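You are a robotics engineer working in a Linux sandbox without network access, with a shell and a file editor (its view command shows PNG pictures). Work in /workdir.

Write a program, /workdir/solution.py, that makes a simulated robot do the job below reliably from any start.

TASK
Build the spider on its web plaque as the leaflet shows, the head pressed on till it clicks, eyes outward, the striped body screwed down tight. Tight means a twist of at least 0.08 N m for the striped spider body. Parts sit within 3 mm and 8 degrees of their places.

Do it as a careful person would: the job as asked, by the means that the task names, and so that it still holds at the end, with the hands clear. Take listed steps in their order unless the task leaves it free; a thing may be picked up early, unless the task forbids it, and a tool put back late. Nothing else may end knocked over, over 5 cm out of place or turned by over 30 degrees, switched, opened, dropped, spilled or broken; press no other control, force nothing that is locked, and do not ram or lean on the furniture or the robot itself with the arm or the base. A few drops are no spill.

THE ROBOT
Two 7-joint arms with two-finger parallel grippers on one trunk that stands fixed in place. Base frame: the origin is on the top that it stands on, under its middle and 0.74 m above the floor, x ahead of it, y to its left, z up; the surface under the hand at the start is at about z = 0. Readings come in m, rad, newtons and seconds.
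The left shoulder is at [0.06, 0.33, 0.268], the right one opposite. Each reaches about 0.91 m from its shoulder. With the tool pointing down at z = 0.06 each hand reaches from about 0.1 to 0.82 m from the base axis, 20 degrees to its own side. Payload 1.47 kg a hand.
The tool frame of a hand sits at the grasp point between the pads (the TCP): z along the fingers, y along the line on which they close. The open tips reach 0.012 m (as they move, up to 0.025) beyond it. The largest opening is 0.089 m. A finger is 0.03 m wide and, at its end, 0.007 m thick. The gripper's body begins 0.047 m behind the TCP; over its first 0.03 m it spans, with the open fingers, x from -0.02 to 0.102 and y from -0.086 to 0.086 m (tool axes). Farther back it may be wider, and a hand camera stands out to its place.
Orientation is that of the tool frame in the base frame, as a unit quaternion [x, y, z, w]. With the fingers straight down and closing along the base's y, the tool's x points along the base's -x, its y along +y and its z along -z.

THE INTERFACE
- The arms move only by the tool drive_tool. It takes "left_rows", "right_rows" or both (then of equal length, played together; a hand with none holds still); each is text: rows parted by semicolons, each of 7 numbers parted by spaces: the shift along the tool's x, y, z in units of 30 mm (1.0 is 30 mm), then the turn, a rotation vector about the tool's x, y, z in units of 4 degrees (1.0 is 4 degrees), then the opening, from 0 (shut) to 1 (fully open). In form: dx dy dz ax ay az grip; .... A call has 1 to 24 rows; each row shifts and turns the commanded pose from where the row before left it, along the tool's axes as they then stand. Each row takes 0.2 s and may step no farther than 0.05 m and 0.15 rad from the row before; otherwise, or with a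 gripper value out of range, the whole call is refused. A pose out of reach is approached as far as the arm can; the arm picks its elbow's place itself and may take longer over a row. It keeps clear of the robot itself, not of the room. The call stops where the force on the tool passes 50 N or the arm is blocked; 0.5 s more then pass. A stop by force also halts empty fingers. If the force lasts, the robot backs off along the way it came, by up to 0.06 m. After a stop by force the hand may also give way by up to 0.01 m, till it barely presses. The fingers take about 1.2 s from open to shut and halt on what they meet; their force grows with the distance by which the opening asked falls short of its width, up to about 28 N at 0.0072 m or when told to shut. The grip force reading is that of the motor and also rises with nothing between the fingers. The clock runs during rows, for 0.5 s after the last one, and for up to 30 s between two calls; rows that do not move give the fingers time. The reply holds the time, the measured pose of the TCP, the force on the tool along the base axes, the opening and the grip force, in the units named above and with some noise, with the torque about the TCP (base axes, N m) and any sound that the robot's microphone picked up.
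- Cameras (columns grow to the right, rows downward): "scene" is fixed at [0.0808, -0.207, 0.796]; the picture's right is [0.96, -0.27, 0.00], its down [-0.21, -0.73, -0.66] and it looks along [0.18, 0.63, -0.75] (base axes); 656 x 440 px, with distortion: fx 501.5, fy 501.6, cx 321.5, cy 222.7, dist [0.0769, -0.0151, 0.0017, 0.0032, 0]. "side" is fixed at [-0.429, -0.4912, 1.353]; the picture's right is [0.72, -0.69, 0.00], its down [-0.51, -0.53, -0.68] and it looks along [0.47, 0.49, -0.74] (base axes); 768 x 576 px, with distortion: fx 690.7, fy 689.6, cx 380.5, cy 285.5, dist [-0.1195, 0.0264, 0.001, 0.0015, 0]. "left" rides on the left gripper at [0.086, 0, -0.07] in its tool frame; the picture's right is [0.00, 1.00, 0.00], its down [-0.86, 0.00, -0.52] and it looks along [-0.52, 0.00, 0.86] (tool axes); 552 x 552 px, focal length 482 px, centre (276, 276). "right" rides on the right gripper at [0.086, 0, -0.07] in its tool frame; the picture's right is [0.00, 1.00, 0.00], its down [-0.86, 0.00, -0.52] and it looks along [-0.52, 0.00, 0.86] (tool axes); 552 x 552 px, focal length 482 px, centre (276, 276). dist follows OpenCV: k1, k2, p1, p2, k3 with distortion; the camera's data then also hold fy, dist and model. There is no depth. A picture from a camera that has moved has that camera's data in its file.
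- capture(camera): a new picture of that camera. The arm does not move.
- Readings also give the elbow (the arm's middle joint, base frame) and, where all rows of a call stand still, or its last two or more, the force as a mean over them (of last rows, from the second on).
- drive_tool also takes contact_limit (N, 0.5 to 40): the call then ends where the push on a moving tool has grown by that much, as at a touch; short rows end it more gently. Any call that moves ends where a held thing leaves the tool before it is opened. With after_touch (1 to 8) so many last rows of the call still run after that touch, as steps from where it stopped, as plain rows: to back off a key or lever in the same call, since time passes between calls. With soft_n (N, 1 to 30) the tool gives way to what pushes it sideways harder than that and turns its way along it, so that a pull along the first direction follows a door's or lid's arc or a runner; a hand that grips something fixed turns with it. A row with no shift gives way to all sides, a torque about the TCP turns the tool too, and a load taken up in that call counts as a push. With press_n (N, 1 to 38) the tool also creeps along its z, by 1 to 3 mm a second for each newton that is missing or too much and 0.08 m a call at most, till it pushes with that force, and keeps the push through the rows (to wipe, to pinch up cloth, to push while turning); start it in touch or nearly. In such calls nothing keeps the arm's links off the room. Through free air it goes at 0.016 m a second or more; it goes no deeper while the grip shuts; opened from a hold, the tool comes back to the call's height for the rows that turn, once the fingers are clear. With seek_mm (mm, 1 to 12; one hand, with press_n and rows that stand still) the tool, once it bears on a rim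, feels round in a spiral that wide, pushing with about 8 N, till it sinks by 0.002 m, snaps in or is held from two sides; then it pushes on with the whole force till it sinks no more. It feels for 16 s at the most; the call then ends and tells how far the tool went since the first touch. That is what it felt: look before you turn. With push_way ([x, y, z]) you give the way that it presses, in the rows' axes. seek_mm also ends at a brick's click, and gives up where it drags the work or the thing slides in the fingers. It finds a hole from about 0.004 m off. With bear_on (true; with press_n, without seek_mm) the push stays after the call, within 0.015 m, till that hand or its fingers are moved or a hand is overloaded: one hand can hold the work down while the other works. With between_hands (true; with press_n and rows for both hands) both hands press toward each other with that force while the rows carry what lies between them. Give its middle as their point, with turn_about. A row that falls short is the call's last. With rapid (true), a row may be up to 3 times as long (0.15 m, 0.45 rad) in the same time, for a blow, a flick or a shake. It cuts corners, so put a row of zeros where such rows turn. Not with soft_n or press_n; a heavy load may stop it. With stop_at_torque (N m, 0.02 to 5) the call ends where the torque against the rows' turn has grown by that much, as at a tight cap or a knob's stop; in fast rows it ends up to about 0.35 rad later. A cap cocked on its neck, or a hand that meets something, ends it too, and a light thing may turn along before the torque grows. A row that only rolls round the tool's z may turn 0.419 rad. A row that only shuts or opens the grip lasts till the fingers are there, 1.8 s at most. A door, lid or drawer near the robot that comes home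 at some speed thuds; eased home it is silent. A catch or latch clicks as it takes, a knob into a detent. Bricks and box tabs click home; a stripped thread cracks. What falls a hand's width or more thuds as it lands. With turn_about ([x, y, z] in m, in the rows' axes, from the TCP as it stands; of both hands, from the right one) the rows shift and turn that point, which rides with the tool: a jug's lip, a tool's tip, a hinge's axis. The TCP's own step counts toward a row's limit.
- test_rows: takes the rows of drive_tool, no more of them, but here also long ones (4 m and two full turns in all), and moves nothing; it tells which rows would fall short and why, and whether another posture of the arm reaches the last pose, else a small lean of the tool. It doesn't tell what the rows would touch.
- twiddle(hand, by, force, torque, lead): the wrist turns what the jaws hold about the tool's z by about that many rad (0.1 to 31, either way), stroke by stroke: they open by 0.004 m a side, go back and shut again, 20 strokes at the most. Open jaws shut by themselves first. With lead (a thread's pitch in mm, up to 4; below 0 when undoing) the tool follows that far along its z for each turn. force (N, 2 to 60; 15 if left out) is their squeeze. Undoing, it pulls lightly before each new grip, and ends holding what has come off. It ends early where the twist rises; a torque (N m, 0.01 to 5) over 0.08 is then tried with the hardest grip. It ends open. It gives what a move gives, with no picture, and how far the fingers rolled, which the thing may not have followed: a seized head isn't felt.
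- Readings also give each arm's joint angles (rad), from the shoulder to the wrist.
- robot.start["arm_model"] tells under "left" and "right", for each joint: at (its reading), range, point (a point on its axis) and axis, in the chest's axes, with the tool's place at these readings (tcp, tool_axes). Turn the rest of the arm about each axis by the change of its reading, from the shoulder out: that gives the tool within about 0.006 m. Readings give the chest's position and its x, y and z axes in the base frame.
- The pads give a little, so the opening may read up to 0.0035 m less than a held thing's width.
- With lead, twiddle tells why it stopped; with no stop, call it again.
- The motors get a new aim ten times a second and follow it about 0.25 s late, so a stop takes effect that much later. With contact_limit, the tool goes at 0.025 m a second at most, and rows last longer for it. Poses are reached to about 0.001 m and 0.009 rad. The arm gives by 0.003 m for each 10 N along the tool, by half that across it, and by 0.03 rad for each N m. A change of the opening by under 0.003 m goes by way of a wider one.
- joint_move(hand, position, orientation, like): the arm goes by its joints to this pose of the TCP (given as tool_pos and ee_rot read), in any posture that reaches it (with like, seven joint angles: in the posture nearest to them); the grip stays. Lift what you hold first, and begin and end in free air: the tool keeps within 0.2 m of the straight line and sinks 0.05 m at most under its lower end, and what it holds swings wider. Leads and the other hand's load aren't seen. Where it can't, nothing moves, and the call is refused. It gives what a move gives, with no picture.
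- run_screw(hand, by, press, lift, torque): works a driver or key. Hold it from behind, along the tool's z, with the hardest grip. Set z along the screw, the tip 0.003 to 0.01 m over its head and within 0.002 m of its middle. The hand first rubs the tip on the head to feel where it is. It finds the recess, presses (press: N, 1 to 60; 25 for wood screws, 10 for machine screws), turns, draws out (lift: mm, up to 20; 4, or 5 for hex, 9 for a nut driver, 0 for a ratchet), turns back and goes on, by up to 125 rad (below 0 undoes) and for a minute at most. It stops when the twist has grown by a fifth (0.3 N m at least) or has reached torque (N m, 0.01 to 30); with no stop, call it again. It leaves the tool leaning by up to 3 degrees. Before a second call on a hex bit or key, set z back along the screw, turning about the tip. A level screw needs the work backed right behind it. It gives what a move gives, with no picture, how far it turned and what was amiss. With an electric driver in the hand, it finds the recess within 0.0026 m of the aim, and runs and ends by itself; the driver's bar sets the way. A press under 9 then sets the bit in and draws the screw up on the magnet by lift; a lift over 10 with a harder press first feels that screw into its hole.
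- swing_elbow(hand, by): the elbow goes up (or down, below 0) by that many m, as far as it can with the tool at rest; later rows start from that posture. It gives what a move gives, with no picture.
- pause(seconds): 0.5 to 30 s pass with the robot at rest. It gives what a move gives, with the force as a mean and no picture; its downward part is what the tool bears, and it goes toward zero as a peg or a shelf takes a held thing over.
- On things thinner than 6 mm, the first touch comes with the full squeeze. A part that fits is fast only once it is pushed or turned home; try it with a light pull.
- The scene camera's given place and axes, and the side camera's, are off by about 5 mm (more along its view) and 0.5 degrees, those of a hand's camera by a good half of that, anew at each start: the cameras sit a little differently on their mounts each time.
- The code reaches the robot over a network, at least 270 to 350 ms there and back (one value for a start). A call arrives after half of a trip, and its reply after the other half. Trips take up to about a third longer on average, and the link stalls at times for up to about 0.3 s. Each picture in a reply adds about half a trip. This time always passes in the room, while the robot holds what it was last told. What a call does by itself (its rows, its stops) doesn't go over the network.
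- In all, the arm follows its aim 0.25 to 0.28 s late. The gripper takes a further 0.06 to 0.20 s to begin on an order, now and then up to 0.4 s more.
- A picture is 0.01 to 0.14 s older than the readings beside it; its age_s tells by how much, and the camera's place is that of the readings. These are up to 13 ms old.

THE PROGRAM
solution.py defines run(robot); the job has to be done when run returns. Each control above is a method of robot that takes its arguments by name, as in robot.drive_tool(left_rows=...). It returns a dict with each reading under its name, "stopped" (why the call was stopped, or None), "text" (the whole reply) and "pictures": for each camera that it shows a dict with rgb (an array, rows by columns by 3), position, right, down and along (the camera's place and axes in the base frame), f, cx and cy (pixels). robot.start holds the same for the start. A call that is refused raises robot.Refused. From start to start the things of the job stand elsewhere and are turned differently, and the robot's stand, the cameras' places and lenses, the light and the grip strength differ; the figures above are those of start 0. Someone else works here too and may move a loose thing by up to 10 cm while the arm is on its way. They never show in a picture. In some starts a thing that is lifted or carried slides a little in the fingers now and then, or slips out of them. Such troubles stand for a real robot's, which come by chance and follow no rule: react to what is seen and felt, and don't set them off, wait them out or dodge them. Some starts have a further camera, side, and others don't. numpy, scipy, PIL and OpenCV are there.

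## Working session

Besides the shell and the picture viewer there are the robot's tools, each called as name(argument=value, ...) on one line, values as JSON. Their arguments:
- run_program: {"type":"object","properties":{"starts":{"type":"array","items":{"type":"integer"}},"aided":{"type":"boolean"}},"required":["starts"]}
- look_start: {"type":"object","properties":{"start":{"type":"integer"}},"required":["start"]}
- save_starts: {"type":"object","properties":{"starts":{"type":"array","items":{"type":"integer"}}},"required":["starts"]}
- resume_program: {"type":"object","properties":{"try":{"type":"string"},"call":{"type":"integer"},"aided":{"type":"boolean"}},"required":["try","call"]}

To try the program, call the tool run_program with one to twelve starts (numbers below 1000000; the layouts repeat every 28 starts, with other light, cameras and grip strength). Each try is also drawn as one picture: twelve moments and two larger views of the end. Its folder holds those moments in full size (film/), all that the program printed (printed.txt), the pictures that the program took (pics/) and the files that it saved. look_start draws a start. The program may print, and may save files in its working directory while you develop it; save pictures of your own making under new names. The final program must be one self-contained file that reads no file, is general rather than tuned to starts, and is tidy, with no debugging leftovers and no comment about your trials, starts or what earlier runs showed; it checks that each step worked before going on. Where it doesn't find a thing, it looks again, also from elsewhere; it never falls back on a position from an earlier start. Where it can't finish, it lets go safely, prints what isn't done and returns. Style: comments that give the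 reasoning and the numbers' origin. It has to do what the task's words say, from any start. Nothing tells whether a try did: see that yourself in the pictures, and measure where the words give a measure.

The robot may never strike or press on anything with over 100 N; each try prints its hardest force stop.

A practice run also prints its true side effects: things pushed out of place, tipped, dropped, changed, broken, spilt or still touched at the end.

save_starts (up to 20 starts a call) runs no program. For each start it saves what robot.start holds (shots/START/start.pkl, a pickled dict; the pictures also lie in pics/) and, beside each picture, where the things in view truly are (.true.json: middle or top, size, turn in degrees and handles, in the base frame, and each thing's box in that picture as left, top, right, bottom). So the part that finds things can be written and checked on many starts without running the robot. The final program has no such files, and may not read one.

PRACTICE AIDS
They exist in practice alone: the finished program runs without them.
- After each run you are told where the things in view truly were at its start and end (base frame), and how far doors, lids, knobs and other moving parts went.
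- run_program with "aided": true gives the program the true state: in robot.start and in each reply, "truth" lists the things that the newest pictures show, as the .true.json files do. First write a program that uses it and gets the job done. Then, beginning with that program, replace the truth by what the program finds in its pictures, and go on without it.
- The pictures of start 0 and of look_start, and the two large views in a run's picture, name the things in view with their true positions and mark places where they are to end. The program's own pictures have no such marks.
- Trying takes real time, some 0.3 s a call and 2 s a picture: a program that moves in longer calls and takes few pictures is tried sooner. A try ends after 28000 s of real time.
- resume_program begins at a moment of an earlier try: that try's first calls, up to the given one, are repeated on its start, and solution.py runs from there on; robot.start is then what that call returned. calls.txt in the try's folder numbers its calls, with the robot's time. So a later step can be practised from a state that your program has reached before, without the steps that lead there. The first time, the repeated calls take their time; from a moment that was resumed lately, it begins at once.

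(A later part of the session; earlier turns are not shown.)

```bash
cd /workdir; cat src/50_sight.py src/60_grasp.py
```

```text
# ---------------------------------------------------------------------------------------------------------------
# Looking round, and keeping track of what has been seen
# ---------------------------------------------------------------------------------------------------------------

# The leaflet's order: head, short legs, long legs, body.
SEATS = ([("head", HEAD_SEAT)] + [(kind, socket_seat(a)) for kind in ("short", "long") for a in SOCKETS[kind]]
         + [("body", BODY_SEAT)])
BODY = len(SEATS) - 1
# Least share of its outline that a part shows when it is really there; other dark things come up to about this.
LIKELY = {"short": 0.4, "long": 0.42, "head": 0.55, "body": 0.45}
HUB_SPHERES = np.vstack([np.c_[circle(0, 0, 24 * MM, 24), np.full((24, 2), (12 * MM, 9 * MM))],
                         np.c_[circle(0, 0, WEB_RADIUS - 4 * MM, 72), np.full((72, 2), 4 * MM)],
                         np.array([(0, 0, 20, 15), (0, 0, 35, 6)]) * MM])
TABLE = np.stack(np.meshgrid(np.arange(-0.04, 0.68, 0.005), np.arange(-0.25, 0.95, 0.005), [0.0]), -1)[:, :, 0]


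class Part:
    """A loose part as it was last seen."""

    def __init__(self, kind, T, share):
        self.kind, self.T, self.share = kind, T, share
        self.sightings = []               # (view, pixel of the pivot)
        self.looks = []                   # the directions from which it has been examined
        self.misses = 0                   # how many views in a row have not shown it
        self.failed = []                  # tool poses at which taking it did not work

    @property
    def centre(self):
        return apply(self.T, SHAPES[self.kind].pivot)


class Sight:
    """What the camera on the working hand has found out."""

    def __init__(self, robot, arm, room):
        self.robot, self.arm, self.room = robot, arm, room
        self.correction = np.eye(4)       # the camera's true place on its mount
        self.plaque = None
        self.loose = []
        self.seated = []                  # numbers of the SEATS that are filled
        self.tumbled = set()              # the kinds of which a part may no longer stand upright
        self.bare = np.zeros(TABLE.shape[:2], bool)
        self.overviews = [View(robot.start["pictures"][h], robot.start[f"{h}_finger_gap"]) for h in ("left", "right")]
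        self.measure_room()

    def measure_room(self):
        """Find the wall and the leaflets.  Till they are seen, they are taken to be as near as they can be."""
        centres, radii, _ = self.arm.chain.spheres(self.arm.q, hand_spheres(self.arm.gap))
        self.room.wall = find_wall(self.overviews) or (centres[0, :, 1] + radii).max() + 0.025
        self.room.leaflets = find_leaflets(self.overviews)
        self.room.front = min([leaflet[0, 3] for leaflet in self.room.leaflets], default=0.45) + 0.18
        log("room", self.room.wall, [six(T) for T in self.room.leaflets])

    def mounted(self, plaque=None):
        """Shapes and poses of the parts on the plaque."""
        return [(SHAPES[SEATS[i][0]], (self.plaque if plaque is None else plaque) @ SEATS[i][1]) for i in self.seated]

    def things(self, but=None):
        """Spheres of all that stands on the table."""
        spheres = [SHAPES[p.kind].spheres_at(p.T) for p in self.loose if p is not but and p.share > LIKELY[p.kind]]
        if self.plaque is not None:
            spheres += [shape.spheres_at(T) for shape, T in self.mounted()]
            spheres.append(np.c_[apply(self.plaque, HUB_SPHERES[:, :3]), HUB_SPHERES[:, 3]])
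        return np.vstack(spheres + [np.zeros((0, 4))])

    def on_plaque(self, point):
        return np.linalg.norm((point - self.plaque[:3, 3])[:2]) < WEB_RADIUS

    def look(self):
        view = View(self.robot.capture(camera=self.arm.hand)["pictures"][self.arm.hand], self.arm.gap, self.correction)
        self.arm.anchor(view.tool)
        return view

    def look_at(self, target, distance, azimuths=(), tilt=31, aside=(0, 0), shun=lambda way: 0):
        """A view of the target, if it can be from about one of these directions and this tilt (degrees); or None.

        `aside` turns the camera so that the target lies so many degrees to the right of and above the middle.
        `shun` gives a further cost for each direction from the target to the camera.
        """
        self.room.things, poses = self.things(), []
        back = spin(z=np.pi / 2) @ shift(z=-distance) @ spin(-aside[1] * DEG, -aside[0] * DEG)
        for a, t, farther in product(np.arange(12) * 30 * DEG + sum(azimuths[:1]), (-15, 0, 15, 31, 42), (0, 0.06, 0.14)):
            camera = shift(*target) @ spin(z=a) @ spin(y=-t * DEG) @ DOWN @ shift(z=-farther) @ back
            if not self.room.hides(camera[:3, 3], np.asarray(target) + (0, 0, 0.01)):
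                off = min([abs(wrap(a - wanted)) for wanted in azimuths], default=0)
                cost = 2.5 * off + abs(t - tilt) / 12 + 45 * farther + shun(unit(camera[:3, 3] - target))
                poses.append((cost, camera @ inverse(CAMERA_MOUNT)))
        return None if self.arm.go(poses) is None else self.look()

    # The plaque

    def direction(self, view, web):
        """The plaque's pose from its web's.  Once parts are on it, they tell which way it points."""
        if not self.seated:
            return plaque_direction(view, web)
        return max((web @ spin(z=30 * k * DEG) for k in range(12)), key=lambda way: sum(
            fit(shape, [view], T, [.001] * 3 + [.03] * 3, (3, 2))[1] for shape, T in self.mounted(way)[:5]))

    def track_plaque(self, view, held=()):
        """Bring the plaque's pose up to date.  False if the view does not show it about where it was."""
        T, share = fit(WEB, [view], self.plaque, [.004, .004, .001, .003, .003, .04], (12, 7, 4, 2.5),
                       prior=upright(*self.plaque[:2, 3], 0, heading(self.plaque)), blockers=self.mounted() + list(held))
        log("track", six(inverse(self.plaque) @ T), share, view=view, plaque=T, seated=list(self.seated))
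        if share > 0.55:
            self.plaque = T
        return share > 0.55

    def locate_plaque(self, held=None):
        """Find the plaque afresh, and give a view of all of it.  `held` is the shape and pose of what is in the hand."""
        for attempt in range(8):
            place = self.plaque[:3, 3] + (0.08 * np.r_[circle(0, 0, 1, 3)[attempt % 3], 0] if attempt > 3 else 0)
            view = self.look_at(place, 0.3 if attempt < 2 else 0.4, tilt=15, aside=(0, 0 if held is None else 15),
                                azimuths=(attempt * 2.0,)[:attempt])
            web = view and find_plaque(view, [] if held is None else [(held[0], view.tool @ held[1])])
            log("locate", web is not None and six(web), view=view)
            if web is not None:
                near = np.linalg.norm((web[:3, 3] - place)[:2]) < 0.04
                self.plaque = self.direction(view, web)
                if near and self.track_plaque(view, [] if held is None else [(held[0], view.tool @ held[1])]):
                    return view
        raise Trouble("the plaque is not to be found")

    def calibrate(self):
        """Find the camera's true place from three views of the web, which must stay where it is meanwhile."""
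        for _ in range(4):
            views, first = [], heading(self.arm.tool) + np.pi
            way = -1 if self.arm.q[6] < 0 else 1              # the way that the wrist has room to turn
            for turn, tilt, aside in ((0, 31, (-8, 4)), (1.6, 5, (8, 4)), (3.1, 31, (0, 8))):
                view = self.look_at(self.plaque[:3, 3], 0.22, (first - way * turn,), tilt, aside)
                web = view and find_plaque(view)
                if web is None or np.linalg.norm((web - self.plaque)[:2, 3]) > 0.02:
                    break
                views.append(view)
                self.plaque = upright(*web[:2, 3], 0, heading(web))
            else:
                correction, web, miss = calibrate(views, self.plaque)
                log("calibrated", six(correction), six(web), miss, view=views[1])
                if miss < 0.4 and np.abs(correction[:2, 3]).max() < 0.01:
                    self.correction, self.plaque = correction, self.direction(views[1], web)
                    for view in self.overviews[:1] + self.overviews[2:]:
                        view.correct(correction)
                    return
            self.locate_plaque()
        raise Trouble("the camera could not be checked against the web")

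    # The loose parts

    def notice(self, view):
        """Bring the list of loose parts and the map of the bare table up to date."""
        pixels = view.project(TABLE)
        seen = view.shows(pixels) & (np.linalg.norm(TABLE - view.eye, axis=2) < 0.6)
        wood = cv2.remap(beyond_wood(view, "orange"), pixels.astype(np.float32), None, cv2.INTER_LINEAR)
        self.bare[seen] = (wood[seen] > -0.2) & (wood[seen] < 0.4)
        known, found = list(self.mounted()), []
        for kind in ("body", "short", "long", "head"):
            shape = SHAPES[kind]
            for spot in spots_of(kind, view, kind in self.tumbled) if self.wanted(kind) else ():
                place = view.on_level(spot, shape.pivot[2])
                # A patch on something that is already accounted for is no further part.
                taken = [np.linalg.norm(view.project(apply(T, other.pivot)) - spot) / scale_at(view, place)
                         < (0.03 if other is SHAPES["body"] else 0.016 if kind == "head" else 0.009) for other, T in known]
                on_table = np.all((TABLE[0, 0] - place < 0.03)[:2] & (place - TABLE[-1, -1] < 0.03)[:2])
                if any(taken) or not on_table or self.room.hides(view.eye, place) or np.linalg.norm(place - view.eye) > 0.65:
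                    continue
                part = Part(kind, *fit_resting(kind, view, spot, self.mounted(), kind in self.tumbled))
                part.sightings.append((view, spot))
                found.append(part)
                if part.share > LIKELY[kind]:
                    known.append((shape, part.T))
        for old in list(self.loose):
            same = [p for p in found if p.kind == old.kind and np.linalg.norm(
                p.sightings[0][1] - view.project(old.centre)) < 0.018 * scale_at(view, old.centre)]
            found = [p for p in found if p not in same]
            plain = view.shows(view.project(old.centre + np.c_[circle(0, 0, .03, 8), np.zeros(8)])).all()
            plain, likely = plain and not self.room.hides(view.eye, old.centre), old.share > LIKELY[old.kind]
            if plain and likely and all(p.share < 0.7 for p in same):      # it may be just where it was seen before
                T, share = best_fit(old.kind, [view], [old.T], [.003] * 3 + [.03] * 3, self.mounted())
                again = Part(old.kind, grounded(old.kind, view, T), share)
                again.sightings.append((view, view.project(again.centre)))
                same += [again] * (share > LIKELY[old.kind])
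            if same:
                new = max(same, key=lambda p: p.share + 0.15 * rests_flat(p.kind, p.T))
                old.sightings, old.misses = old.sightings + new.sightings, 0
                if plain and new.share > 0.35 or new.share > old.share + 0.1:
                    old.T, old.share = new.T, new.share
            elif plain:                   # glare can hide a part from one side
                old.misses += 1
                if old.misses > likely:
                    self.loose.remove(old)
        self.loose += found
        self.room.things = self.things()
        log("notice", [(p.kind, round(p.share, 2), *(p.centre * 1000).round().astype(int).tolist()) for p in self.loose if p.share > .3 and view.shows(view.project(p.centre))], view=view, loose=[(p.kind, p.T, p.share) for p in self.loose])

    def wanted(self, kind):
        """How many parts of this kind are still to be put on."""
        return sum(k == kind and i not in self.seated for i, (k, _) in enumerate(SEATS))

    def all_found(self):
        found = [p.kind for p in self.loose if p.share > LIKELY[p.kind] and not p.misses]
        return all(found.count(kind) >= self.wanted(kind) for kind in SHAPES)

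    def sweep(self, near, distance=0.42, radius=1.0):
        """Views that cover the table between them, from one place outward."""
        cells = TABLE[::5, ::5].reshape(-1, 3)
        away = np.linalg.norm(cells - near, axis=1)
        reach = np.linalg.norm((cells - SHOULDER[self.arm.hand])[:, :2], axis=1)
        unseen = (self.room.free(cells) > 0) & (reach > 0.08) & (reach < 0.7) & (away < radius)
        apart = np.linalg.norm(cells[:, None] - cells, axis=2)
        while unseen.sum() > 8:
            worth = (apart < 0.35 * distance) @ (unseen * np.exp(-away / 0.15))
            best = np.argmax(worth * unseen)
            unseen &= apart[best] > 0.05
            view = self.look_at(cells[best], distance, tilt=12, aside=(0, 5))
            if view:
                covered = view.shows(view.project(cells + (0, 0, 0.02)), 35) & ~self.room.hides(view.eye, cells + (0, 0, 0.02))
                unseen &= ~(covered & (np.linalg.norm(cells - view.eye, axis=1) < 1.4 * distance))
                yield view

    def survey(self):
        """Find the plaque, calibrate the camera on it, and find the parts round it."""
        # The kit lies before its leaflet, which is the one next to the wall.
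        middle = np.array([0.3, max([leaflet[1, 3] for leaflet in self.room.leaflets], default=0.3), 0])
        for view in self.sweep(middle):
            self.overviews.append(view)
            self.plaque = find_plaque(view)
            if self.plaque is not None:
                break
        else:
            raise Trouble("the plaque is not to be found")
        self.calibrate()
        for view in self.overviews[:1] + self.overviews[2:]:
            self.notice(view)
        for view in self.sweep(self.plaque[:3, 3]):
            self.overviews.append(view)
            self.notice(view)
            if self.all_found():
                break
        self.measure_room()

    def search(self, near, distance, radius=1.0):
        """Look for parts that are not where they were."""
        for view in self.sweep(np.r_[near[:2], 0], distance, radius):
            self.notice(view)
            if self.all_found():
                break

    def examine(self, part):
        """Look at a part closely, from several sides if need be.  True if its pose is then sure."""
        kind, part.sightings = part.kind, []

        def side_on(way):
            """Only from the side is a leg's peg plainly unlike its foot."""
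            return abs(way @ part.T[:3, 1]) if kind in SOCKETS else 1

        def shun(way):
            return 15 * max(0.4 - side_on(way), 0) + sum(24 * max(way @ other - 0.75, 0) for other in part.looks[-2:])

        for attempt in range(4):
            front = (heading(part.T) + np.pi,) if kind == "head" and not attempt else ()
            view = self.look_at(part.centre, 0.2, front, aside=(0, 6), shun=shun)
            if view is None:
                return False
            part.looks.append(unit(view.eye - part.centre))
            if self.on_plaque(part.centre):
                self.track_plaque(view)
            self.notice(view)
            if part not in self.loose:
                return False
            if part.misses:
                continue
            if (part.share > 0.7 and side_on(part.looks[-1]) > 0.25 and rests_flat(kind, part.T)
                    and not self.on_plaque(part.centre) and (kind in SOCKETS or kind not in self.tumbled)):
                return True
            if len(part.sightings) > 1:
                part.T, part.share = self.weigh(part)
                log("anyhow", six(part.T), lean(part.T) / DEG, part.share)
                if part.share > (0.6 if attempt < 2 else 0.45):
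                    return True
        return False

    def weigh(self, part):
        """A part's pose and share from all its sightings, but for the worst one if there are more than two."""
        kind, blockers = part.kind, self.mounted()
        views, spots = map(list, zip(*part.sightings))
        guesses = [part.T] + [turned_round(kind, part.T)] * (kind in SOCKETS)
        fits = [best_fit(kind, views, [T], [.005] * 3 + [.06] * 3, blockers) for T in guesses]
        T, share = likeliest(kind, fits + fit_anyhow(kind, views, spots, blockers))
        if len(views) < 3:
            return T, share
        views.remove(min(views, key=lambda view: fit(SHAPES[kind], [view], T, [1e-4] * 6, (2,), blockers=blockers)[1]))
        return best_fit(kind, views, [T], [.003] * 3 + [.06] * 3, blockers)


# ---------------------------------------------------------------------------------------------------------------
# Ways to hold the parts
# ---------------------------------------------------------------------------------------------------------------

# The opening to come down with, and the one to let go with between a part's neighbours.
OPEN = {"short": 30 * MM, "long": 30 * MM, "head": 44 * MM, "body": 72 * MM}
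RELEASE = {"short": 19 * MM, "long": 19 * MM, "head": 36 * MM, "body": 64 * MM}
# The TCP stands so far above a part's pivot that the fingertips reach about 6 mm past it.
RISE = {"short": 18.5 * MM, "long": 18.5 * MM, "head": 17.5 * MM, "body": 16.5 * MM}
# What a detour by way of a free spot on the table costs, in the units of a posture's strain.
DETOUR = 7.0


class Grasp:
    """The tool's pose in a part's frame as the fingers come down (`at`) and once they have shut (`held`)."""

    def __init__(self, cost, width, at, held=None, direct=False):
        self.cost, self.width, self.at, self.held = cost, width, at, at if held is None else held
        self.direct = direct              # whether the part can be put in its place when held so


def leg_grasps(kind):
    """By the knee's flat sides; failing that, by the hip.  A lying leg goes by the knee's round sides or by the shin."""
    knee, hip, out = shift(*SHAPES[kind].pivot), shift(z=HIP_Z), []
    # The pads are best 7 mm toward the foot, where the neighbouring legs are farther off.  A knee that lies on the
    # table can only be taken with their corners.
    pitches = range(-180, 180, 15)
    holds = [(1.0 * (off < 0), KNEE_WIDTH, knee, pitch, off, 0) for pitch in pitches for off in (7, -7)]
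    holds += [(2.0, BAR_WIDTH, hip, pitch, -5, 0) for pitch in (0, -15, -30, -45)]
    holds += [(4.0, KNEE_WIDTH, knee, pitch, off, 3.5) for pitch in pitches for off in (11, -11) if abs(pitch) > 30]
    for (cost, width, centre, pitch, off, back), flip in product(holds, (0, 1)):  # unflipped, the camera sees the peg
        held = spin(y=pitch * DEG) @ shift(off * MM, 0, RISE[kind] + back * MM) @ spin(z=flip * np.pi) @ DOWN
        # The pads square the light leg up as they shut; from 27 degrees they may hold it askew instead.
        for roll, extra in ((0, 0), (-14, 1.2), (14, 1.2), (-27, 3), (27, 3)):
            out.append(Grasp(cost + 1.5 * flip + extra, width, centre @ spin(x=roll * DEG) @ held, centre @ held,
                             centre is knee and abs(pitch) <= 30 and abs(roll) < 20))
    for side, roll, skew, flip in product((-1, 1), (35, 45, 55), (0, -14, 14), (0, 1)):
        # Square to the line that halves the knee's bend, and with the tips just short of the bars.
        tips = spin(y=(6.5 + skew) * DEG) @ shift(0, -side * 3 * MM) @ spin(x=side * roll * DEG)
        at = knee @ tips @ shift(0, -side * 7 * MM, 22.5 * MM) @ spin(z=(side / 2 + flip) * np.pi) @ DOWN
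        out.append(Grasp(6.0 + abs(skew) / 7, 2 * KNEE_RADIUS, at))
    along = SHAPES[kind].spheres[-2, :3] - SHAPES[kind].pivot                     # from the knee to the foot
    shin = knee @ shift(*0.75 * along) @ spin(y=np.arctan2(-along[2], along[0]))
    for side, flip in product((-1, 1), (0, 1)):               # good only for laying it down another way round
        out.append(Grasp(14.0, BAR_WIDTH, shin @ spin(x=side * np.pi / 2) @ shift(z=24.7 * MM) @ spin(z=flip * np.pi) @ DOWN))
    return out


def ball_grasps(kind):
    """Across the widest ring of the head or the body."""
    middle, out = shift(*SHAPES[kind].pivot), []
    for yaw, pitch, roll, off in product(range(0, 360, 30), range(-180, 180, 15), (0, -20, 20), (0, -7, 7)):
        held = middle @ spin(y=pitch * DEG) @ spin(x=roll * DEG) @ shift(off * MM, 0, RISE[kind]) @ DOWN
        at, cost = spin(z=yaw * DEG) @ held, abs(roll) / 15 + abs(off) / 7
        if kind == "body":                # it is the same all round
            out.append(Grasp(cost, WIDTH[kind], at, held, direct=roll == off == 0 and abs(pitch) <= 30))
        else:                             # by the cheeks, 2 mm off the hub; best with the camera before the eyes
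            cost += {180: 0, 0: 1.5}.get(yaw, 1 if yaw % 180 in (30, 150) else 3)
            direct = yaw % 180 == 0 and roll == 0 and abs(pitch) <= 15
            out.append(Grasp(cost, WIDTH[kind], shift(2 * MM) @ at, direct=direct))
    return out


GRASPS = {kind: leg_grasps(kind) if kind in SOCKETS else ball_grasps(kind) for kind in SHAPES}


def slant(tool):
    """Angle between the fingers and straight down."""
    return np.pi - lean(tool)


def raised(T, axis, left=0.0):
    """T's rotation, turned by the shortest way till this axis (in the base frame) is only `left` off straight up."""
    angle = max(np.arccos(np.clip(axis[2], -1, 1)) - left, 0)
    return pose(turn=unit(np.cross(axis, (0, 0, 1)) + 1e-9 * T[:3, 1]) * angle) @ pose(turn=turn_of(T))
```

```bash
cd /workdir; cat src/35_parts.py src/40_find.py
```

```text
# ---------------------------------------------------------------------------------------------------------------
# The kit.  Its sizes were measured by fitting these shapes to close pictures of the hand camera.
# ---------------------------------------------------------------------------------------------------------------

KNEE_RADIUS, KNEE_WIDTH, BAR_WIDTH, HIP_Z = np.array([7.5, 13, 8, 16.8]) * MM
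# The plaque's frame lies under its middle, with x toward the head's peg.
WEB_Z, WEB_RADIUS, HUB_Z, HUB_RADIUS, BOSS_Z, STUD_Z = np.array([8, 94, 20, 32, 30, 40]) * MM
SOCKET_RADIUS, SOCKET_SIDE, HEAD_PEG_X, HEAD_PEG_Z = np.array([24, 8.6, 48, 17]) * MM
# As on the leaflet: the short green legs take the middle sockets, the long orange ones those in front and behind.
SOCKETS = {"short": (78, 114, -78, -114), "long": (42, 150, -42, -150)}


def leg_shape(knee, foot, colour):
    """A bent bar with a round knee.  The frame lies under the peg, with x toward the foot; arguments in mm."""
    hip, bend, knee, half = np.array([0, HIP_Z / MM]), np.array([8.7, HIP_Z / MM]), np.array(knee), 3.9

    def bar(a, b):
        angles = np.arctan2(*(b - a)[::-1]) + np.linspace(-np.pi / 2, np.pi / 2, 7)
        end = half * np.c_[np.cos(angles), np.sin(angles)]
        return np.vstack([b + end, a - end])

    along = unit([foot - knee[0], -knee[1]])
    side = half * np.array([-along[1], along[0]])
    heel = foot + half / along[1]
    toe = foot - half / along[1] + 2.6 * along[0] / along[1]
    shin = [knee + side, knee - side, (heel, 0), (toe, 2.6), (toe + 0.3, 1.3), (toe - 0.7, 0)]
    peg = [(x, z) for x in (-3.8, 3.8) for z in (0, hip[1])]
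    solids = [Solid(np.array(prism(p, -4, 4)) * MM, "dark") for p in (peg, bar(hip, bend), bar(bend, knee), shin)]
    solids.append(Solid(prism(circle(*knee * MM, KNEE_RADIUS), -KNEE_WIDTH / 2, KNEE_WIDTH / 2), colour))
    joints = [np.array([x, 0, z]) * MM for x, z in ((0, 3), hip, bend, knee, (foot - 2, 3))]
    spheres = [beads(a, b, 5.3 * MM) for a, b in zip(joints, joints[1:])]
    return Shape(solids, joints[3], np.vstack(spheres + [np.r_[joints[3], 8.5 * MM]]))


def head_shape():
    """A ball on a flat foot; the eyes look along x."""
    skull = lathe(np.array([(9.6, 0), (13, 4.4), (13.9, 11.3), (13.3, 17.9), (9.8, 23.6), (5.2, 26.2), (.5, 27)]) * MM)
    cap = lathe([(4.3 * MM * np.sin(a), 4.3 * MM * np.cos(a)) for a in np.linspace(0.25, 1.45, 5)], 16)
    eyes = [apply(shift(10.76 * MM, s * 5.23 * MM, 18.2 * MM) @ spin(z=s * 0.45) @ spin(y=1.15), cap) for s in (-1, 1)]
    return Shape([Solid(skull, "dark")] + [Solid(eye, "white") for eye in eyes], (0, 0, 12.5 * MM),
                 np.array([(0, 0, 13.2, 14.8), (10.8, 5.2, 18.2, 5.5), (10.8, -5.2, 18.2, 5.5)]) * MM)


def body_shape():
    """A ball on a flat foot, dark and orange by turns."""
    rings = np.array([(16.9, 0), (23.9, 7.1), (27.1, 15.4), (27.1, 18.4), (26.9, 24.5), (25.7, 27.4), (24.1, 30.6),
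                      (20.7, 35.5), (16, 38.5), (12.8, 40.2), (1, 42)]) * MM
    cuts = (0, 2, 3, 5, 6, 7, 8, 10)
    return Shape([Solid(lathe(rings[a:b + 1]), "orange" if k % 2 else "dark")
                  for k, (a, b) in enumerate(zip(cuts, cuts[1:]))], (0, 0, 20 * MM),
                 np.c_[circle(0, 0, 7, 8), np.full((8, 2), (20.5, 21))] * MM)


# Radius and height of the middle of each of the body's bands.
BODY_BANDS = np.array([(24.6, 9), (27.1, 16.9), (27, 23), (24.9, 29), (22.4, 33), (18.3, 37), (9, 40.8)]) * MM
SHAPES = {"short": leg_shape((24.1, 29.9), 46.6, "green"), "long": leg_shape((30.1, 34.8), 59.4, "orange"),
          "head": head_shape(), "body": body_shape()}
WIDTH = {"short": KNEE_WIDTH, "long": KNEE_WIDTH, "head": 27.8 * MM, "body": 54 * MM}
NAMES = {"short": "short leg", "long": "long leg", "head": "head", "body": "body"}


def socket_seat(degrees):
    return spin(z=degrees * DEG) @ shift(SOCKET_RADIUS, 0, WEB_Z)


HEAD_SEAT, BODY_SEAT = shift(HEAD_PEG_X, 0, WEB_Z), shift(z=BOSS_Z)


class Web:
    """The plaque, matched by its thin white lines: twelve spokes and three rings that sag between them."""

    pivot = np.array([0, 0, WEB_Z])

    def __init__(self):
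        self.hub = Shape([Solid(lathe([(r, WEB_Z), (r, z)]), "grey") for r, z in
                          ((HUB_RADIUS + MM, HUB_Z), (13 * MM, BOSS_Z), (5 * MM, STUD_Z))], self.pivot)
        points, ahead = [], []
        for k in range(12):
            spoke = np.array([np.cos((15 + 30 * k) * DEG), np.sin((15 + 30 * k) * DEG), 0])
            for r in np.array([39, 43, 47, 58, 62, 66, 76, 80, 84]) * MM:        # between the crossings
                points.append(r * spoke)
                ahead.append((r + 0.1 * MM) * spoke)
            for r in np.array([52.8, 70.4, 88.0]) * MM:
                for t in np.linspace(-10, 10, 7) * DEG:
                    for out, u in ((points, t), (ahead, t + 0.001)):
                        out.append(apply(spin(z=30 * k * DEG + u), [r * (1 - 0.158 * np.cos(6 * u)), 0, 0]))
        self.points, self.ahead = np.array(points) + self.pivot, np.array(ahead) + self.pivot

    def match(self, view, T, reach):
        pixels = view.project(apply(T, self.points))
        normals = unit((view.project(apply(T, self.ahead)) - pixels)[:, ::-1] * [1, -1])
        keep = view.shows(pixels, 8) & (self.hub.first_hit(view, T, pixels)[0] < 0)
        offsets = np.arange(-reach - 5, reach + 5.01, 0.5)
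        green = view.across(pixels[keep], normals[keep], offsets)[..., 1]
        green = ndimage.gaussian_filter1d(green, 2.0, axis=1)
        # A line is brighter than the ground 3.5 px to both of its sides.
        ridge = np.log(green + 8) - np.log(np.maximum(np.roll(green, 7, 1), np.roll(green, -7, 1)) + 8)
        bulge = -np.gradient(np.gradient(ndimage.gaussian_filter1d(green, 2.0, axis=1), axis=1), axis=1)
        found, _ = best_offsets(np.maximum(bulge, 0) * (ndimage.maximum_filter1d(ridge, 5, axis=1) > 0.08), offsets, reach)
        strength = ridge[np.arange(len(found)), np.round((found - offsets[0]) * 2).astype(int)]
        return self.points[keep], normals[keep], found, np.clip(strength / 0.2, 0, 1) * (strength > 0.08)


WEB = Web()


def calibrate(views, plaque):
    """The camera's true place on its mount and the plaque's pose, from views of the web from several sides."""
    def unpack(x):
        return pose(x[:3], x[3:6]), upright(x[6], x[7], 0, x[8])

    x = np.r_[np.zeros(6), plaque[:2, 3], heading(plaque)]
    # In each picture the web is first found on its own, wherever the faulty mount makes it seem to lie.
    seeming = [fit(WEB, [view], plaque, [.006] * 3 + [.02, .02, .05], (14, 9, 5, 3))[0] for view in views]
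    for _ in range(2):
        found = [matches(WEB, view, T, 2.5) for view, T in zip(views, seeming)]

        def misses(x):
            correction, T = unpack(x)
            return np.concatenate([np.sqrt(w) * np.sum((view.project(apply(T, p), view.given @ correction) - at) * n, 1)
                                   for view, (p, n, at, w) in zip(views, found)] + [x[:3] / 0.005, x[3:6] / 0.005])

        result = least_squares(misses, x, loss="soft_l1", f_scale=0.5, x_scale=1e-3, max_nfev=30)
        x = result.x
        correction, plaque = unpack(x)
        for view in views:
            view.correct(correction)
        seeming = [plaque] * len(views)
    return correction, plaque, float(np.median(np.abs(result.fun)))


# ---------------------------------------------------------------------------------------------------------------
# Finding things in a picture
# ---------------------------------------------------------------------------------------------------------------

def from_above(view, centre, half, step, z):
    """The level z round this centre as if seen from above: colours, where they are seen, and each cell's place."""
    ticks = np.arange(-half, half + step / 2, step)
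    x, y = np.meshgrid(centre[0] + ticks, centre[1] + ticks)
    places = np.stack([x, y, np.full_like(x, z)], -1)
    pixels = view.project(places)
    return cv2.remap(view.rgb, pixels.astype(np.float32), None, cv2.INTER_LINEAR), view.shows(pixels), places


def table_steps(views, axis, measure):
    """Over the table top in cells of 4 mm: how well the colours 6 mm before and after each cell show a given step."""
    total, count = 0, 0
    for view in views:
        rgb, seen, places = from_above(view, (0.4, 0.3), 0.8, 4 * MM, 0.0)
        before, after = (np.mean([np.roll(rgb, s * k, 1 - axis) for k in (1, 2)], 0) for s in (1, -1))
        seen = ndimage.minimum_filter(seen & (np.linalg.norm(places - view.eye, axis=2) < 0.75), 5)
        total, count = total + np.clip(measure(before, after), 0, 1) * seen, count + seen
    return total / np.maximum(count, 1), count > 0, places


def find_wall(views):
    """The y of the wall at the table's left end, where the wood gives way to something greyer; or None."""
    step, seen, places = table_steps(views, 1, lambda a, b: (likeness(a, "orange") - likeness(b, "orange")) / 0.1)
    on_table = seen & (places[..., 0] > 0) & (places[..., 0] < 0.68) & (places[..., 1] > SHOULDER["left"][1] + 0.1)
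    length = on_table.sum(1)
    score = ndimage.gaussian_filter1d((step * on_table).sum(1) / (length + 10), 1.0)
    return places[score.argmax(), 0, 1] if score.max() > 0.35 else None


def find_leaflets(views):
    """Poses of the leaflets: their lower edges are lines of their width along which the wood gives way to paper."""
    step, seen, places = table_steps(views, 0, lambda a, b: np.minimum(
        (likeness(a, "orange") - likeness(b, "orange")) / 0.15, (likeness(b, "white") - likeness(a, "white")) / 0.25))
    votes = np.where(seen, step - 0.35, 0).astype(np.float32)
    half = round(LEAFLET_WIDTH / 2 / (4 * MM))
    across, along = np.meshgrid(np.arange(-10, 11), np.arange(-half, half + 1))
    turns = np.arange(-8, 8.1, 1) * DEG
    lines = [np.maximum(1 - np.abs(across + along * np.tan(a)), 0).astype(np.float32) for a in turns]
    score = np.array([cv2.filter2D(votes, -1, line, borderType=cv2.BORDER_CONSTANT) for line in lines])
    score *= (places[..., 0] > 0.3) & (places[..., 0] < 0.68)
    found = []
    while score.max() > 12:
        a, j, i = np.unravel_index(score.argmax(), score.shape)
        found.append(upright(*places[j, i], turns[a]))
        score[:, max(j - 2 * half + 8, 0):j + 2 * half - 8] = 0
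    return found


def plaque_direction(view, plaque):
    """The web repeats every 30 degrees.  Of the twelve ways, take the one that has dark sockets and a grey peg."""
    square = np.array([(x, y, HUB_Z - WEB_Z) for x in (-.003, 0, .003) for y in (-.003, 0, .003)])
    sockets = np.vstack([apply(socket_seat(a), square) for a in SOCKETS["short"] + SOCKETS["long"]])
    between = np.vstack([apply(socket_seat(a), square * [1, .4, 1]) for a in (-20, 0, 20, 60, 96, 132, 180, -132, -96, -60)])
    peg = square * [.5, .5, 0] + [HEAD_PEG_X, 0, HEAD_PEG_Z - MM]
    ways, scores = [plaque @ spin(z=30 * k * DEG) for k in range(12)], []
    for T in ways:
        dark, top, grey = (view.sample(view.project(apply(T, p))) for p in (sockets, between, peg))
        scores.append((likeness(dark, "dark").mean() - likeness(top, "dark").mean(), -likeness(grey, "purple").mean()))
    total = np.sum((scores - np.mean(scores, 0)) / (np.std(scores, 0) + 0.01), 1)
    return ways[total.argmax()]


def find_plaque(view, blockers=()):
    """The web's pose, wherever it lies in this view, but for turns by 30 degrees; or None."""
    rgb, seen, places = from_above(view, view.on_level(view.centre, WEB_Z), 0.40, 4 * MM, WEB_Z)
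    purple = np.where(seen, np.where(likeness(rgb, "purple") > 0.15, 1, -1), 0).astype(np.float32)
    radius = np.hypot(*np.mgrid[-28:29, -28:29]) * 4 * MM
    disc = ((radius > HUB_RADIUS) & (radius < WEB_RADIUS - 6 * MM)) * 1.0 - (radius > WEB_RADIUS + 4 * MM) * (radius < .112)
    score = cv2.filter2D(purple + seen * 0.5, -1, (disc - 1.0 * (radius < HUB_RADIUS - 6 * MM)).astype(np.float32))
    best = (None, 0.0)
    for _ in range(3):
        peak = np.unravel_index(score.argmax(), score.shape)
        if score[peak] < 0.25 * np.sum(disc > 0):
            break
        score[np.linalg.norm(places - places[peak], axis=2) < 0.05] = 0
        # Slide and turn the web over the thin bright lines there.
        rgb, seen, _ = from_above(view, places[peak], 0.115, MM, WEB_Z)
        green = np.log(rgb[..., 1] + 8)
        lines = np.minimum(cv2.morphologyEx(green, cv2.MORPH_TOPHAT, np.ones((5, 5))), 0.4) * seen
        lines = cv2.GaussianBlur(lines, (0, 0), 1.3)
        turns = np.arange(0, 30, 1.5) * DEG
        cells = [np.round(apply(spin(z=a), WEB.points)[:, :2] / MM).astype(int) + 115 for a in turns]
        votes = np.array([sum(lines[j - 24:j + 25, i - 24:i + 25] for i, j in c) for c in cells])
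        a, j, i = np.unravel_index(votes.argmax(), votes.shape)
        T = upright(*(places[peak][:2] + (np.array([i, j]) - 24) * MM), 0, turns[a])
        T, share = fit(WEB, [view], T, [.004, .004, .006, .01, .01, .05], (6, 4, 2.5), blockers=blockers)
        if share > best[1]:
            best = (T, share)
        if share > 0.7:
            break
    return best[0] if best[1] > 0.55 else None


def scale_at(view, point):
    """Pixels to the metre at this point."""
    return view.focal / max(apply(inverse(view.camera), point)[2], 0.05)


def beyond_wood(view, colour):
    """How much more of this colour each pixel has than the wood, which fills most of any picture."""
    like, wood = likeness(view.rgb, colour), (likeness(view.rgb, "orange") > 0.2) & (view.free > 0)
    return (like - np.median(like[wood] if wood.any() else like)) * view.free


def colour_spots(view, colour, size, least, most):
    """Pixels in the middle of patches of this colour that are between `least` and `most` times this size across.

    Wood in shadow is more orange than wood in the light, so several thresholds are tried.
    """
    excess, found = cv2.GaussianBlur(beyond_wood(view, colour), (0, 0), 0.7), []
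    for threshold in {"orange": (0.27, 0.4, 0.55), "green": (0.2, 0.35)}[colour]:
        mask = ndimage.binary_opening(excess > threshold, np.ones((2, 2))).astype(np.uint8)
        for border in cv2.findContours(mask, cv2.RETR_EXTERNAL, cv2.CHAIN_APPROX_SIMPLE)[0]:
            middle, radius = cv2.minEnclosingCircle(border)
            across = size * scale_at(view, view.on_level(middle, 0.025))
            area = cv2.contourArea(cv2.convexHull(border))
            if least < 2 * radius / across < most and area > 0.35 * (least * across) ** 2:
                found.append((area / (np.pi * radius ** 2), np.array(middle), across))
    spots = []
    for _, middle, across in sorted(found, key=lambda f: -f[0]):      # the roundest first
        if all(np.linalg.norm(middle - other) > 0.5 * across for other in spots):
            spots.append(middle)
    return spots


def ball_spots(view, kind):
    """Pixels where a ball of this kind's size is darker than what lies just outside its rim, nearly all round."""
    pixels = np.moveaxis(np.mgrid[0:view.size:2, 0:view.size:2], 0, -1)[..., ::-1]
    centres, radius = view.on_level(pixels, SHAPES[kind].pivot[2]), WIDTH[kind] / 2
    sight = unit(centres - view.eye)
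    right = unit(np.cross(view.camera[:3, 1], sight))
    down = np.cross(sight, right)
    red = cv2.GaussianBlur(np.log(view.rgb[..., 0] + 6), (0, 0), 0.8)

    def ring(share):
        places = [view.project(centres + x * right + y * down) for x, y in circle(0, 0, share * radius, 14)]
        return np.array([cv2.remap(red, p.astype(np.float32), None, cv2.INTER_LINEAR, borderMode=cv2.BORDER_REPLICATE)
                         for p in places])

    inner, outer, middle = ring(0.83), ring(1.19), ring(0.43)
    rim = np.sort(np.clip(outer - inner, -0.1, 0.5), 0)[3:].mean(0)        # the eyes may spoil three of the fourteen
    filled = np.clip(np.median(outer, 0) - np.sort(middle, 0)[7], 0, 0.5)
    score = cv2.GaussianBlur(np.minimum(rim, filled), (0, 0), 1.0) * view.shows(pixels)
    score *= np.linalg.norm(centres - view.eye, axis=2) < 0.7
    peaks = np.argwhere((score == ndimage.maximum_filter(score, 15)) & (score > 0.2))
    return [pixels[j, i] for j, i in sorted(peaks, key=lambda p: -score[tuple(p)])[:3]]


def spots_of(kind, view, tumbled=False):
    """Pixels at which the pivot of a part of this kind may be."""
    if kind in SOCKETS:
        return colour_spots(view, SHAPES[kind].solids[-1].colour, 2 * KNEE_RADIUS, 0.7, 2.0)
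    stripes = colour_spots(view, "orange", WIDTH[kind], 0.6, 1.4) if kind == "body" else []
    return (ball_spots(view, kind) if tumbled or kind == "head" else []) + stripes       # its underside is all dark


def telltale(kind, view, near):
    """A map of the picture that is high on this kind's marks, and the marks: places, outward normals, weights."""
    shape = SHAPES[kind]
    r, _, b = np.moveaxis(np.log(view.rgb + 6), -1, 0)
    if kind == "head":                    # the eyes are small, and bluer than both the head and the wood
        width = int(11 * MM * scale_at(view, near)) | 1
        look = np.minimum(cv2.morphologyEx(b, cv2.MORPH_TOPHAT, np.ones((width, width))), 0.8)
        look = cv2.morphologyEx(look, cv2.MORPH_OPEN, np.ones((width // 4 | 1,) * 2))      # without the rim's sheen
        places = np.vstack([eye.corners[16:48:2] for eye in shape.solids[1:]])
        return look, places, unit(places - shape.pivot), np.ones(len(places))
    if kind == "body":                    # the stripes, less the dark bands between them
        bands = [(r, z, 1 if k % 2 else -1) for k, (r, z) in enumerate(BODY_BANDS)]
        places = lathe([band[:2] for band in bands], 20)
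        look = np.clip(beyond_wood(view, "orange"), -0.3, 0.5)
        return look, places, unit(places - shape.pivot), np.repeat([band[2] for band in bands], 20)
    width = int(16 * MM * scale_at(view, near)) | 1          # a bar is narrow, and darker and greyer than its ground
    dents = cv2.morphologyEx(np.maximum(r, b) + 0.7 * np.abs(r - b), cv2.MORPH_BLACKHAT, np.ones((width, width)))
    places = shape.spheres[np.linalg.norm(shape.spheres[:, :3] - shape.pivot, axis=1) > 10 * MM, :3]
    return cv2.GaussianBlur(np.minimum(dents, 0.7), (0, 0), width / 10), places, 0 * places, np.ones(len(places))


def likely_poses(kind, views, centres, turns, count):
    """The best few poses, unlike each other, with the pivot at one of these centres and one of these rotations."""
    pivot, score = SHAPES[kind].pivot, 0
    for view in views:
        look, places, normals, weights = telltale(kind, view, centres[0])
        pixels = view.project(centres[:, None, None] + (places - pivot) @ turns.transpose(0, 2, 1))
        values = ndimage.map_coordinates(look, [pixels[..., 1], pixels[..., 0]], order=1, mode="nearest")
        facing = normals @ turns.transpose(0, 2, 1) @ unit(view.eye - centres[0])
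        usable = view.shows(pixels) & (facing > (0.15 if kind == "body" else -0.15))
        score = score + np.where(usable, values, 0.3 * values[usable].mean() if usable.any() else 0) @ weights
    chosen = []
    for i in np.argsort(-score.max(0)):
        if len(chosen) < count and all(np.trace(turns[i].T @ T[:3, :3]) < 1 + 2 * np.cos(25 * DEG) for T in chosen):
            T = np.eye(4)
            T[:3, :3], T[:3, 3] = turns[i], centres[score[:, i].argmax()] - turns[i] @ pivot
            chosen.append(T)
    return chosen


def around(centre, reach, step):
    """A level grid of places round a centre."""
    ticks = np.arange(-reach, reach + step / 2, step)
    return centre + np.array([(x, y, 0) for x in ticks for y in ticks])


# How far a standing part may be from a first guess.  A leg may have one end or both on a holder's 4 mm plate.
STANDING = {"short": [.005, .005, .003, .01, .06, .15], "long": [.005, .005, .003, .01, .06, .15],
            "head": [.005, .005, .002, .01, .01, .2], "body": [.005, .005, .002, .01, .01, .001]}
# Rotations to try for a part that has tumbled: the fewer its features, the fewer are needed.
ANY_TURN = {kind: Rotation.random(count, 0).as_matrix()
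            for kind, count in (("short", 30000), ("long", 30000), ("head", 4000), ("body", 800))}


def best_fit(kind, views, guesses, spread, blockers):
    """The best of the fits that start from these guesses, and the share of its outline that fits."""
    scale = scale_at(views[-1], apply(guesses[0], SHAPES[kind].pivot))
    first = float(np.clip((2 if kind == "body" else 3.5) * MM * scale, 4, 12))
    return max((fit(SHAPES[kind], views, T, spread, (first, first * 0.6, 3, 2), blockers=blockers) for T in guesses),
               key=lambda found: found[1])


def rests_flat(kind, T):
    """Whether a part stands, or a leg lies on its side.  One end on a holder's plate makes a leg slope by 5 degrees."""
    return lean(T) < 6.5 * DEG or kind in SOCKETS and abs(T[2, 1]) > np.cos(12 * DEG)


def likeliest(kind, fits):
    """The best of these poses and shares of a loose part; a pose in which it would need a prop has to fit better."""
    return max(fits, key=lambda found: found[1] + 0.15 * rests_flat(kind, found[0]))


def grounded(kind, view, T):
    """T moved along the line of sight onto the table, if it is about there: one picture tells distances poorly."""
    low, ray = apply(T, SHAPES[kind].corners)[:, 2].min(), apply(T, SHAPES[kind].pivot) - view.eye
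    return shift(*(-low * ray / ray[2])) @ T if low < 2 * MM else T


def turned_round(kind, T):
    """From above, a leg looks much the same either way round."""
    return moved(T, SHAPES[kind].pivot, [0, 0, 0, 0, 0, np.pi])


def upside_down(kind, centre):
    return shift(*centre) @ spin(x=np.pi) @ shift(*-SHAPES[kind].pivot)


def fit_resting(kind, view, spot, blockers=(), tumbled=False):
    """The pose of a part that rests on the table with its pivot near this pixel, and the share that fits."""
    pivot, turns = SHAPES[kind].pivot, about(2, np.arange(0, 360, 4) * DEG)
    centre = view.on_level(spot, pivot[2])
    if kind == "body":
        guesses = likely_poses(kind, [view], around(centre, 14 * MM, MM), turns[:1], 1)
    elif kind == "head":
        guesses = likely_poses(kind, [view], around(centre, 7.5 * MM, 1.5 * MM), turns, 2)
        guesses += likely_poses(kind, [view], centre[None], turns, 1)
    else:
        guesses = likely_poses(kind, [view], around(centre, 2 * MM, 2 * MM), turns, 1)
        guesses.append(turned_round(kind, guesses[0]))
    fits = [best_fit(kind, [view], [T], STANDING[kind], blockers) for T in guesses]
    if likeliest(kind, fits)[1] < 0.7 and kind in SOCKETS:
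        for side in (-1, 1):
            guesses = likely_poses(kind, [view], around(view.on_level(spot, KNEE_WIDTH / 2), 2 * MM, 2 * MM),
                                   turns @ spin(x=side * np.pi / 2)[:3, :3], 1)
            fits.append(best_fit(kind, [view], guesses, [.005, .002, .005, .06, .15, .06], blockers))
    if likeliest(kind, fits)[1] < 0.8 and kind not in SOCKETS and tumbled:
        centre = view.on_level(spot, {"body": 23, "head": 14}[kind] * MM)      # a ball's middle is higher on its side
        guesses = likely_poses(kind, [view], around(centre, 3 * MM, 3 * MM), ANY_TURN[kind], 3)
        guesses.append(upside_down(kind, centre))
        fits.append(best_fit(kind, [view], guesses, [.003] * 3 + [.3] * 3, blockers))
    T, share = likeliest(kind, fits)
    return grounded(kind, view, T), share


def fit_anyhow(kind, views, spots, blockers=()):
    """Poses of a part that lies in any way, from its pivot's pixels in several views, and the shares that fit."""
    across = [np.eye(3) - np.outer(ray, ray) for ray in (unit(v.rays(spot)) for v, spot in zip(views, spots))]
    centre = np.linalg.lstsq(np.vstack(across), np.concatenate([A @ v.eye for A, v in zip(across, views)]), rcond=None)[0]
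    steps = {"body": (-4, 0, 4), "head": (-2.5, 0, 2.5)}.get(kind, (0,))
    centres = centre + np.array(list(product(steps, repeat=3))) * MM
    guesses = likely_poses(kind, views, centres, ANY_TURN[kind], 5) + [upside_down(kind, centre)] * (kind == "body")
    return [best_fit(kind, views, [T], [.005] * 3 + [.3] * 3, blockers) for T in guesses]
```

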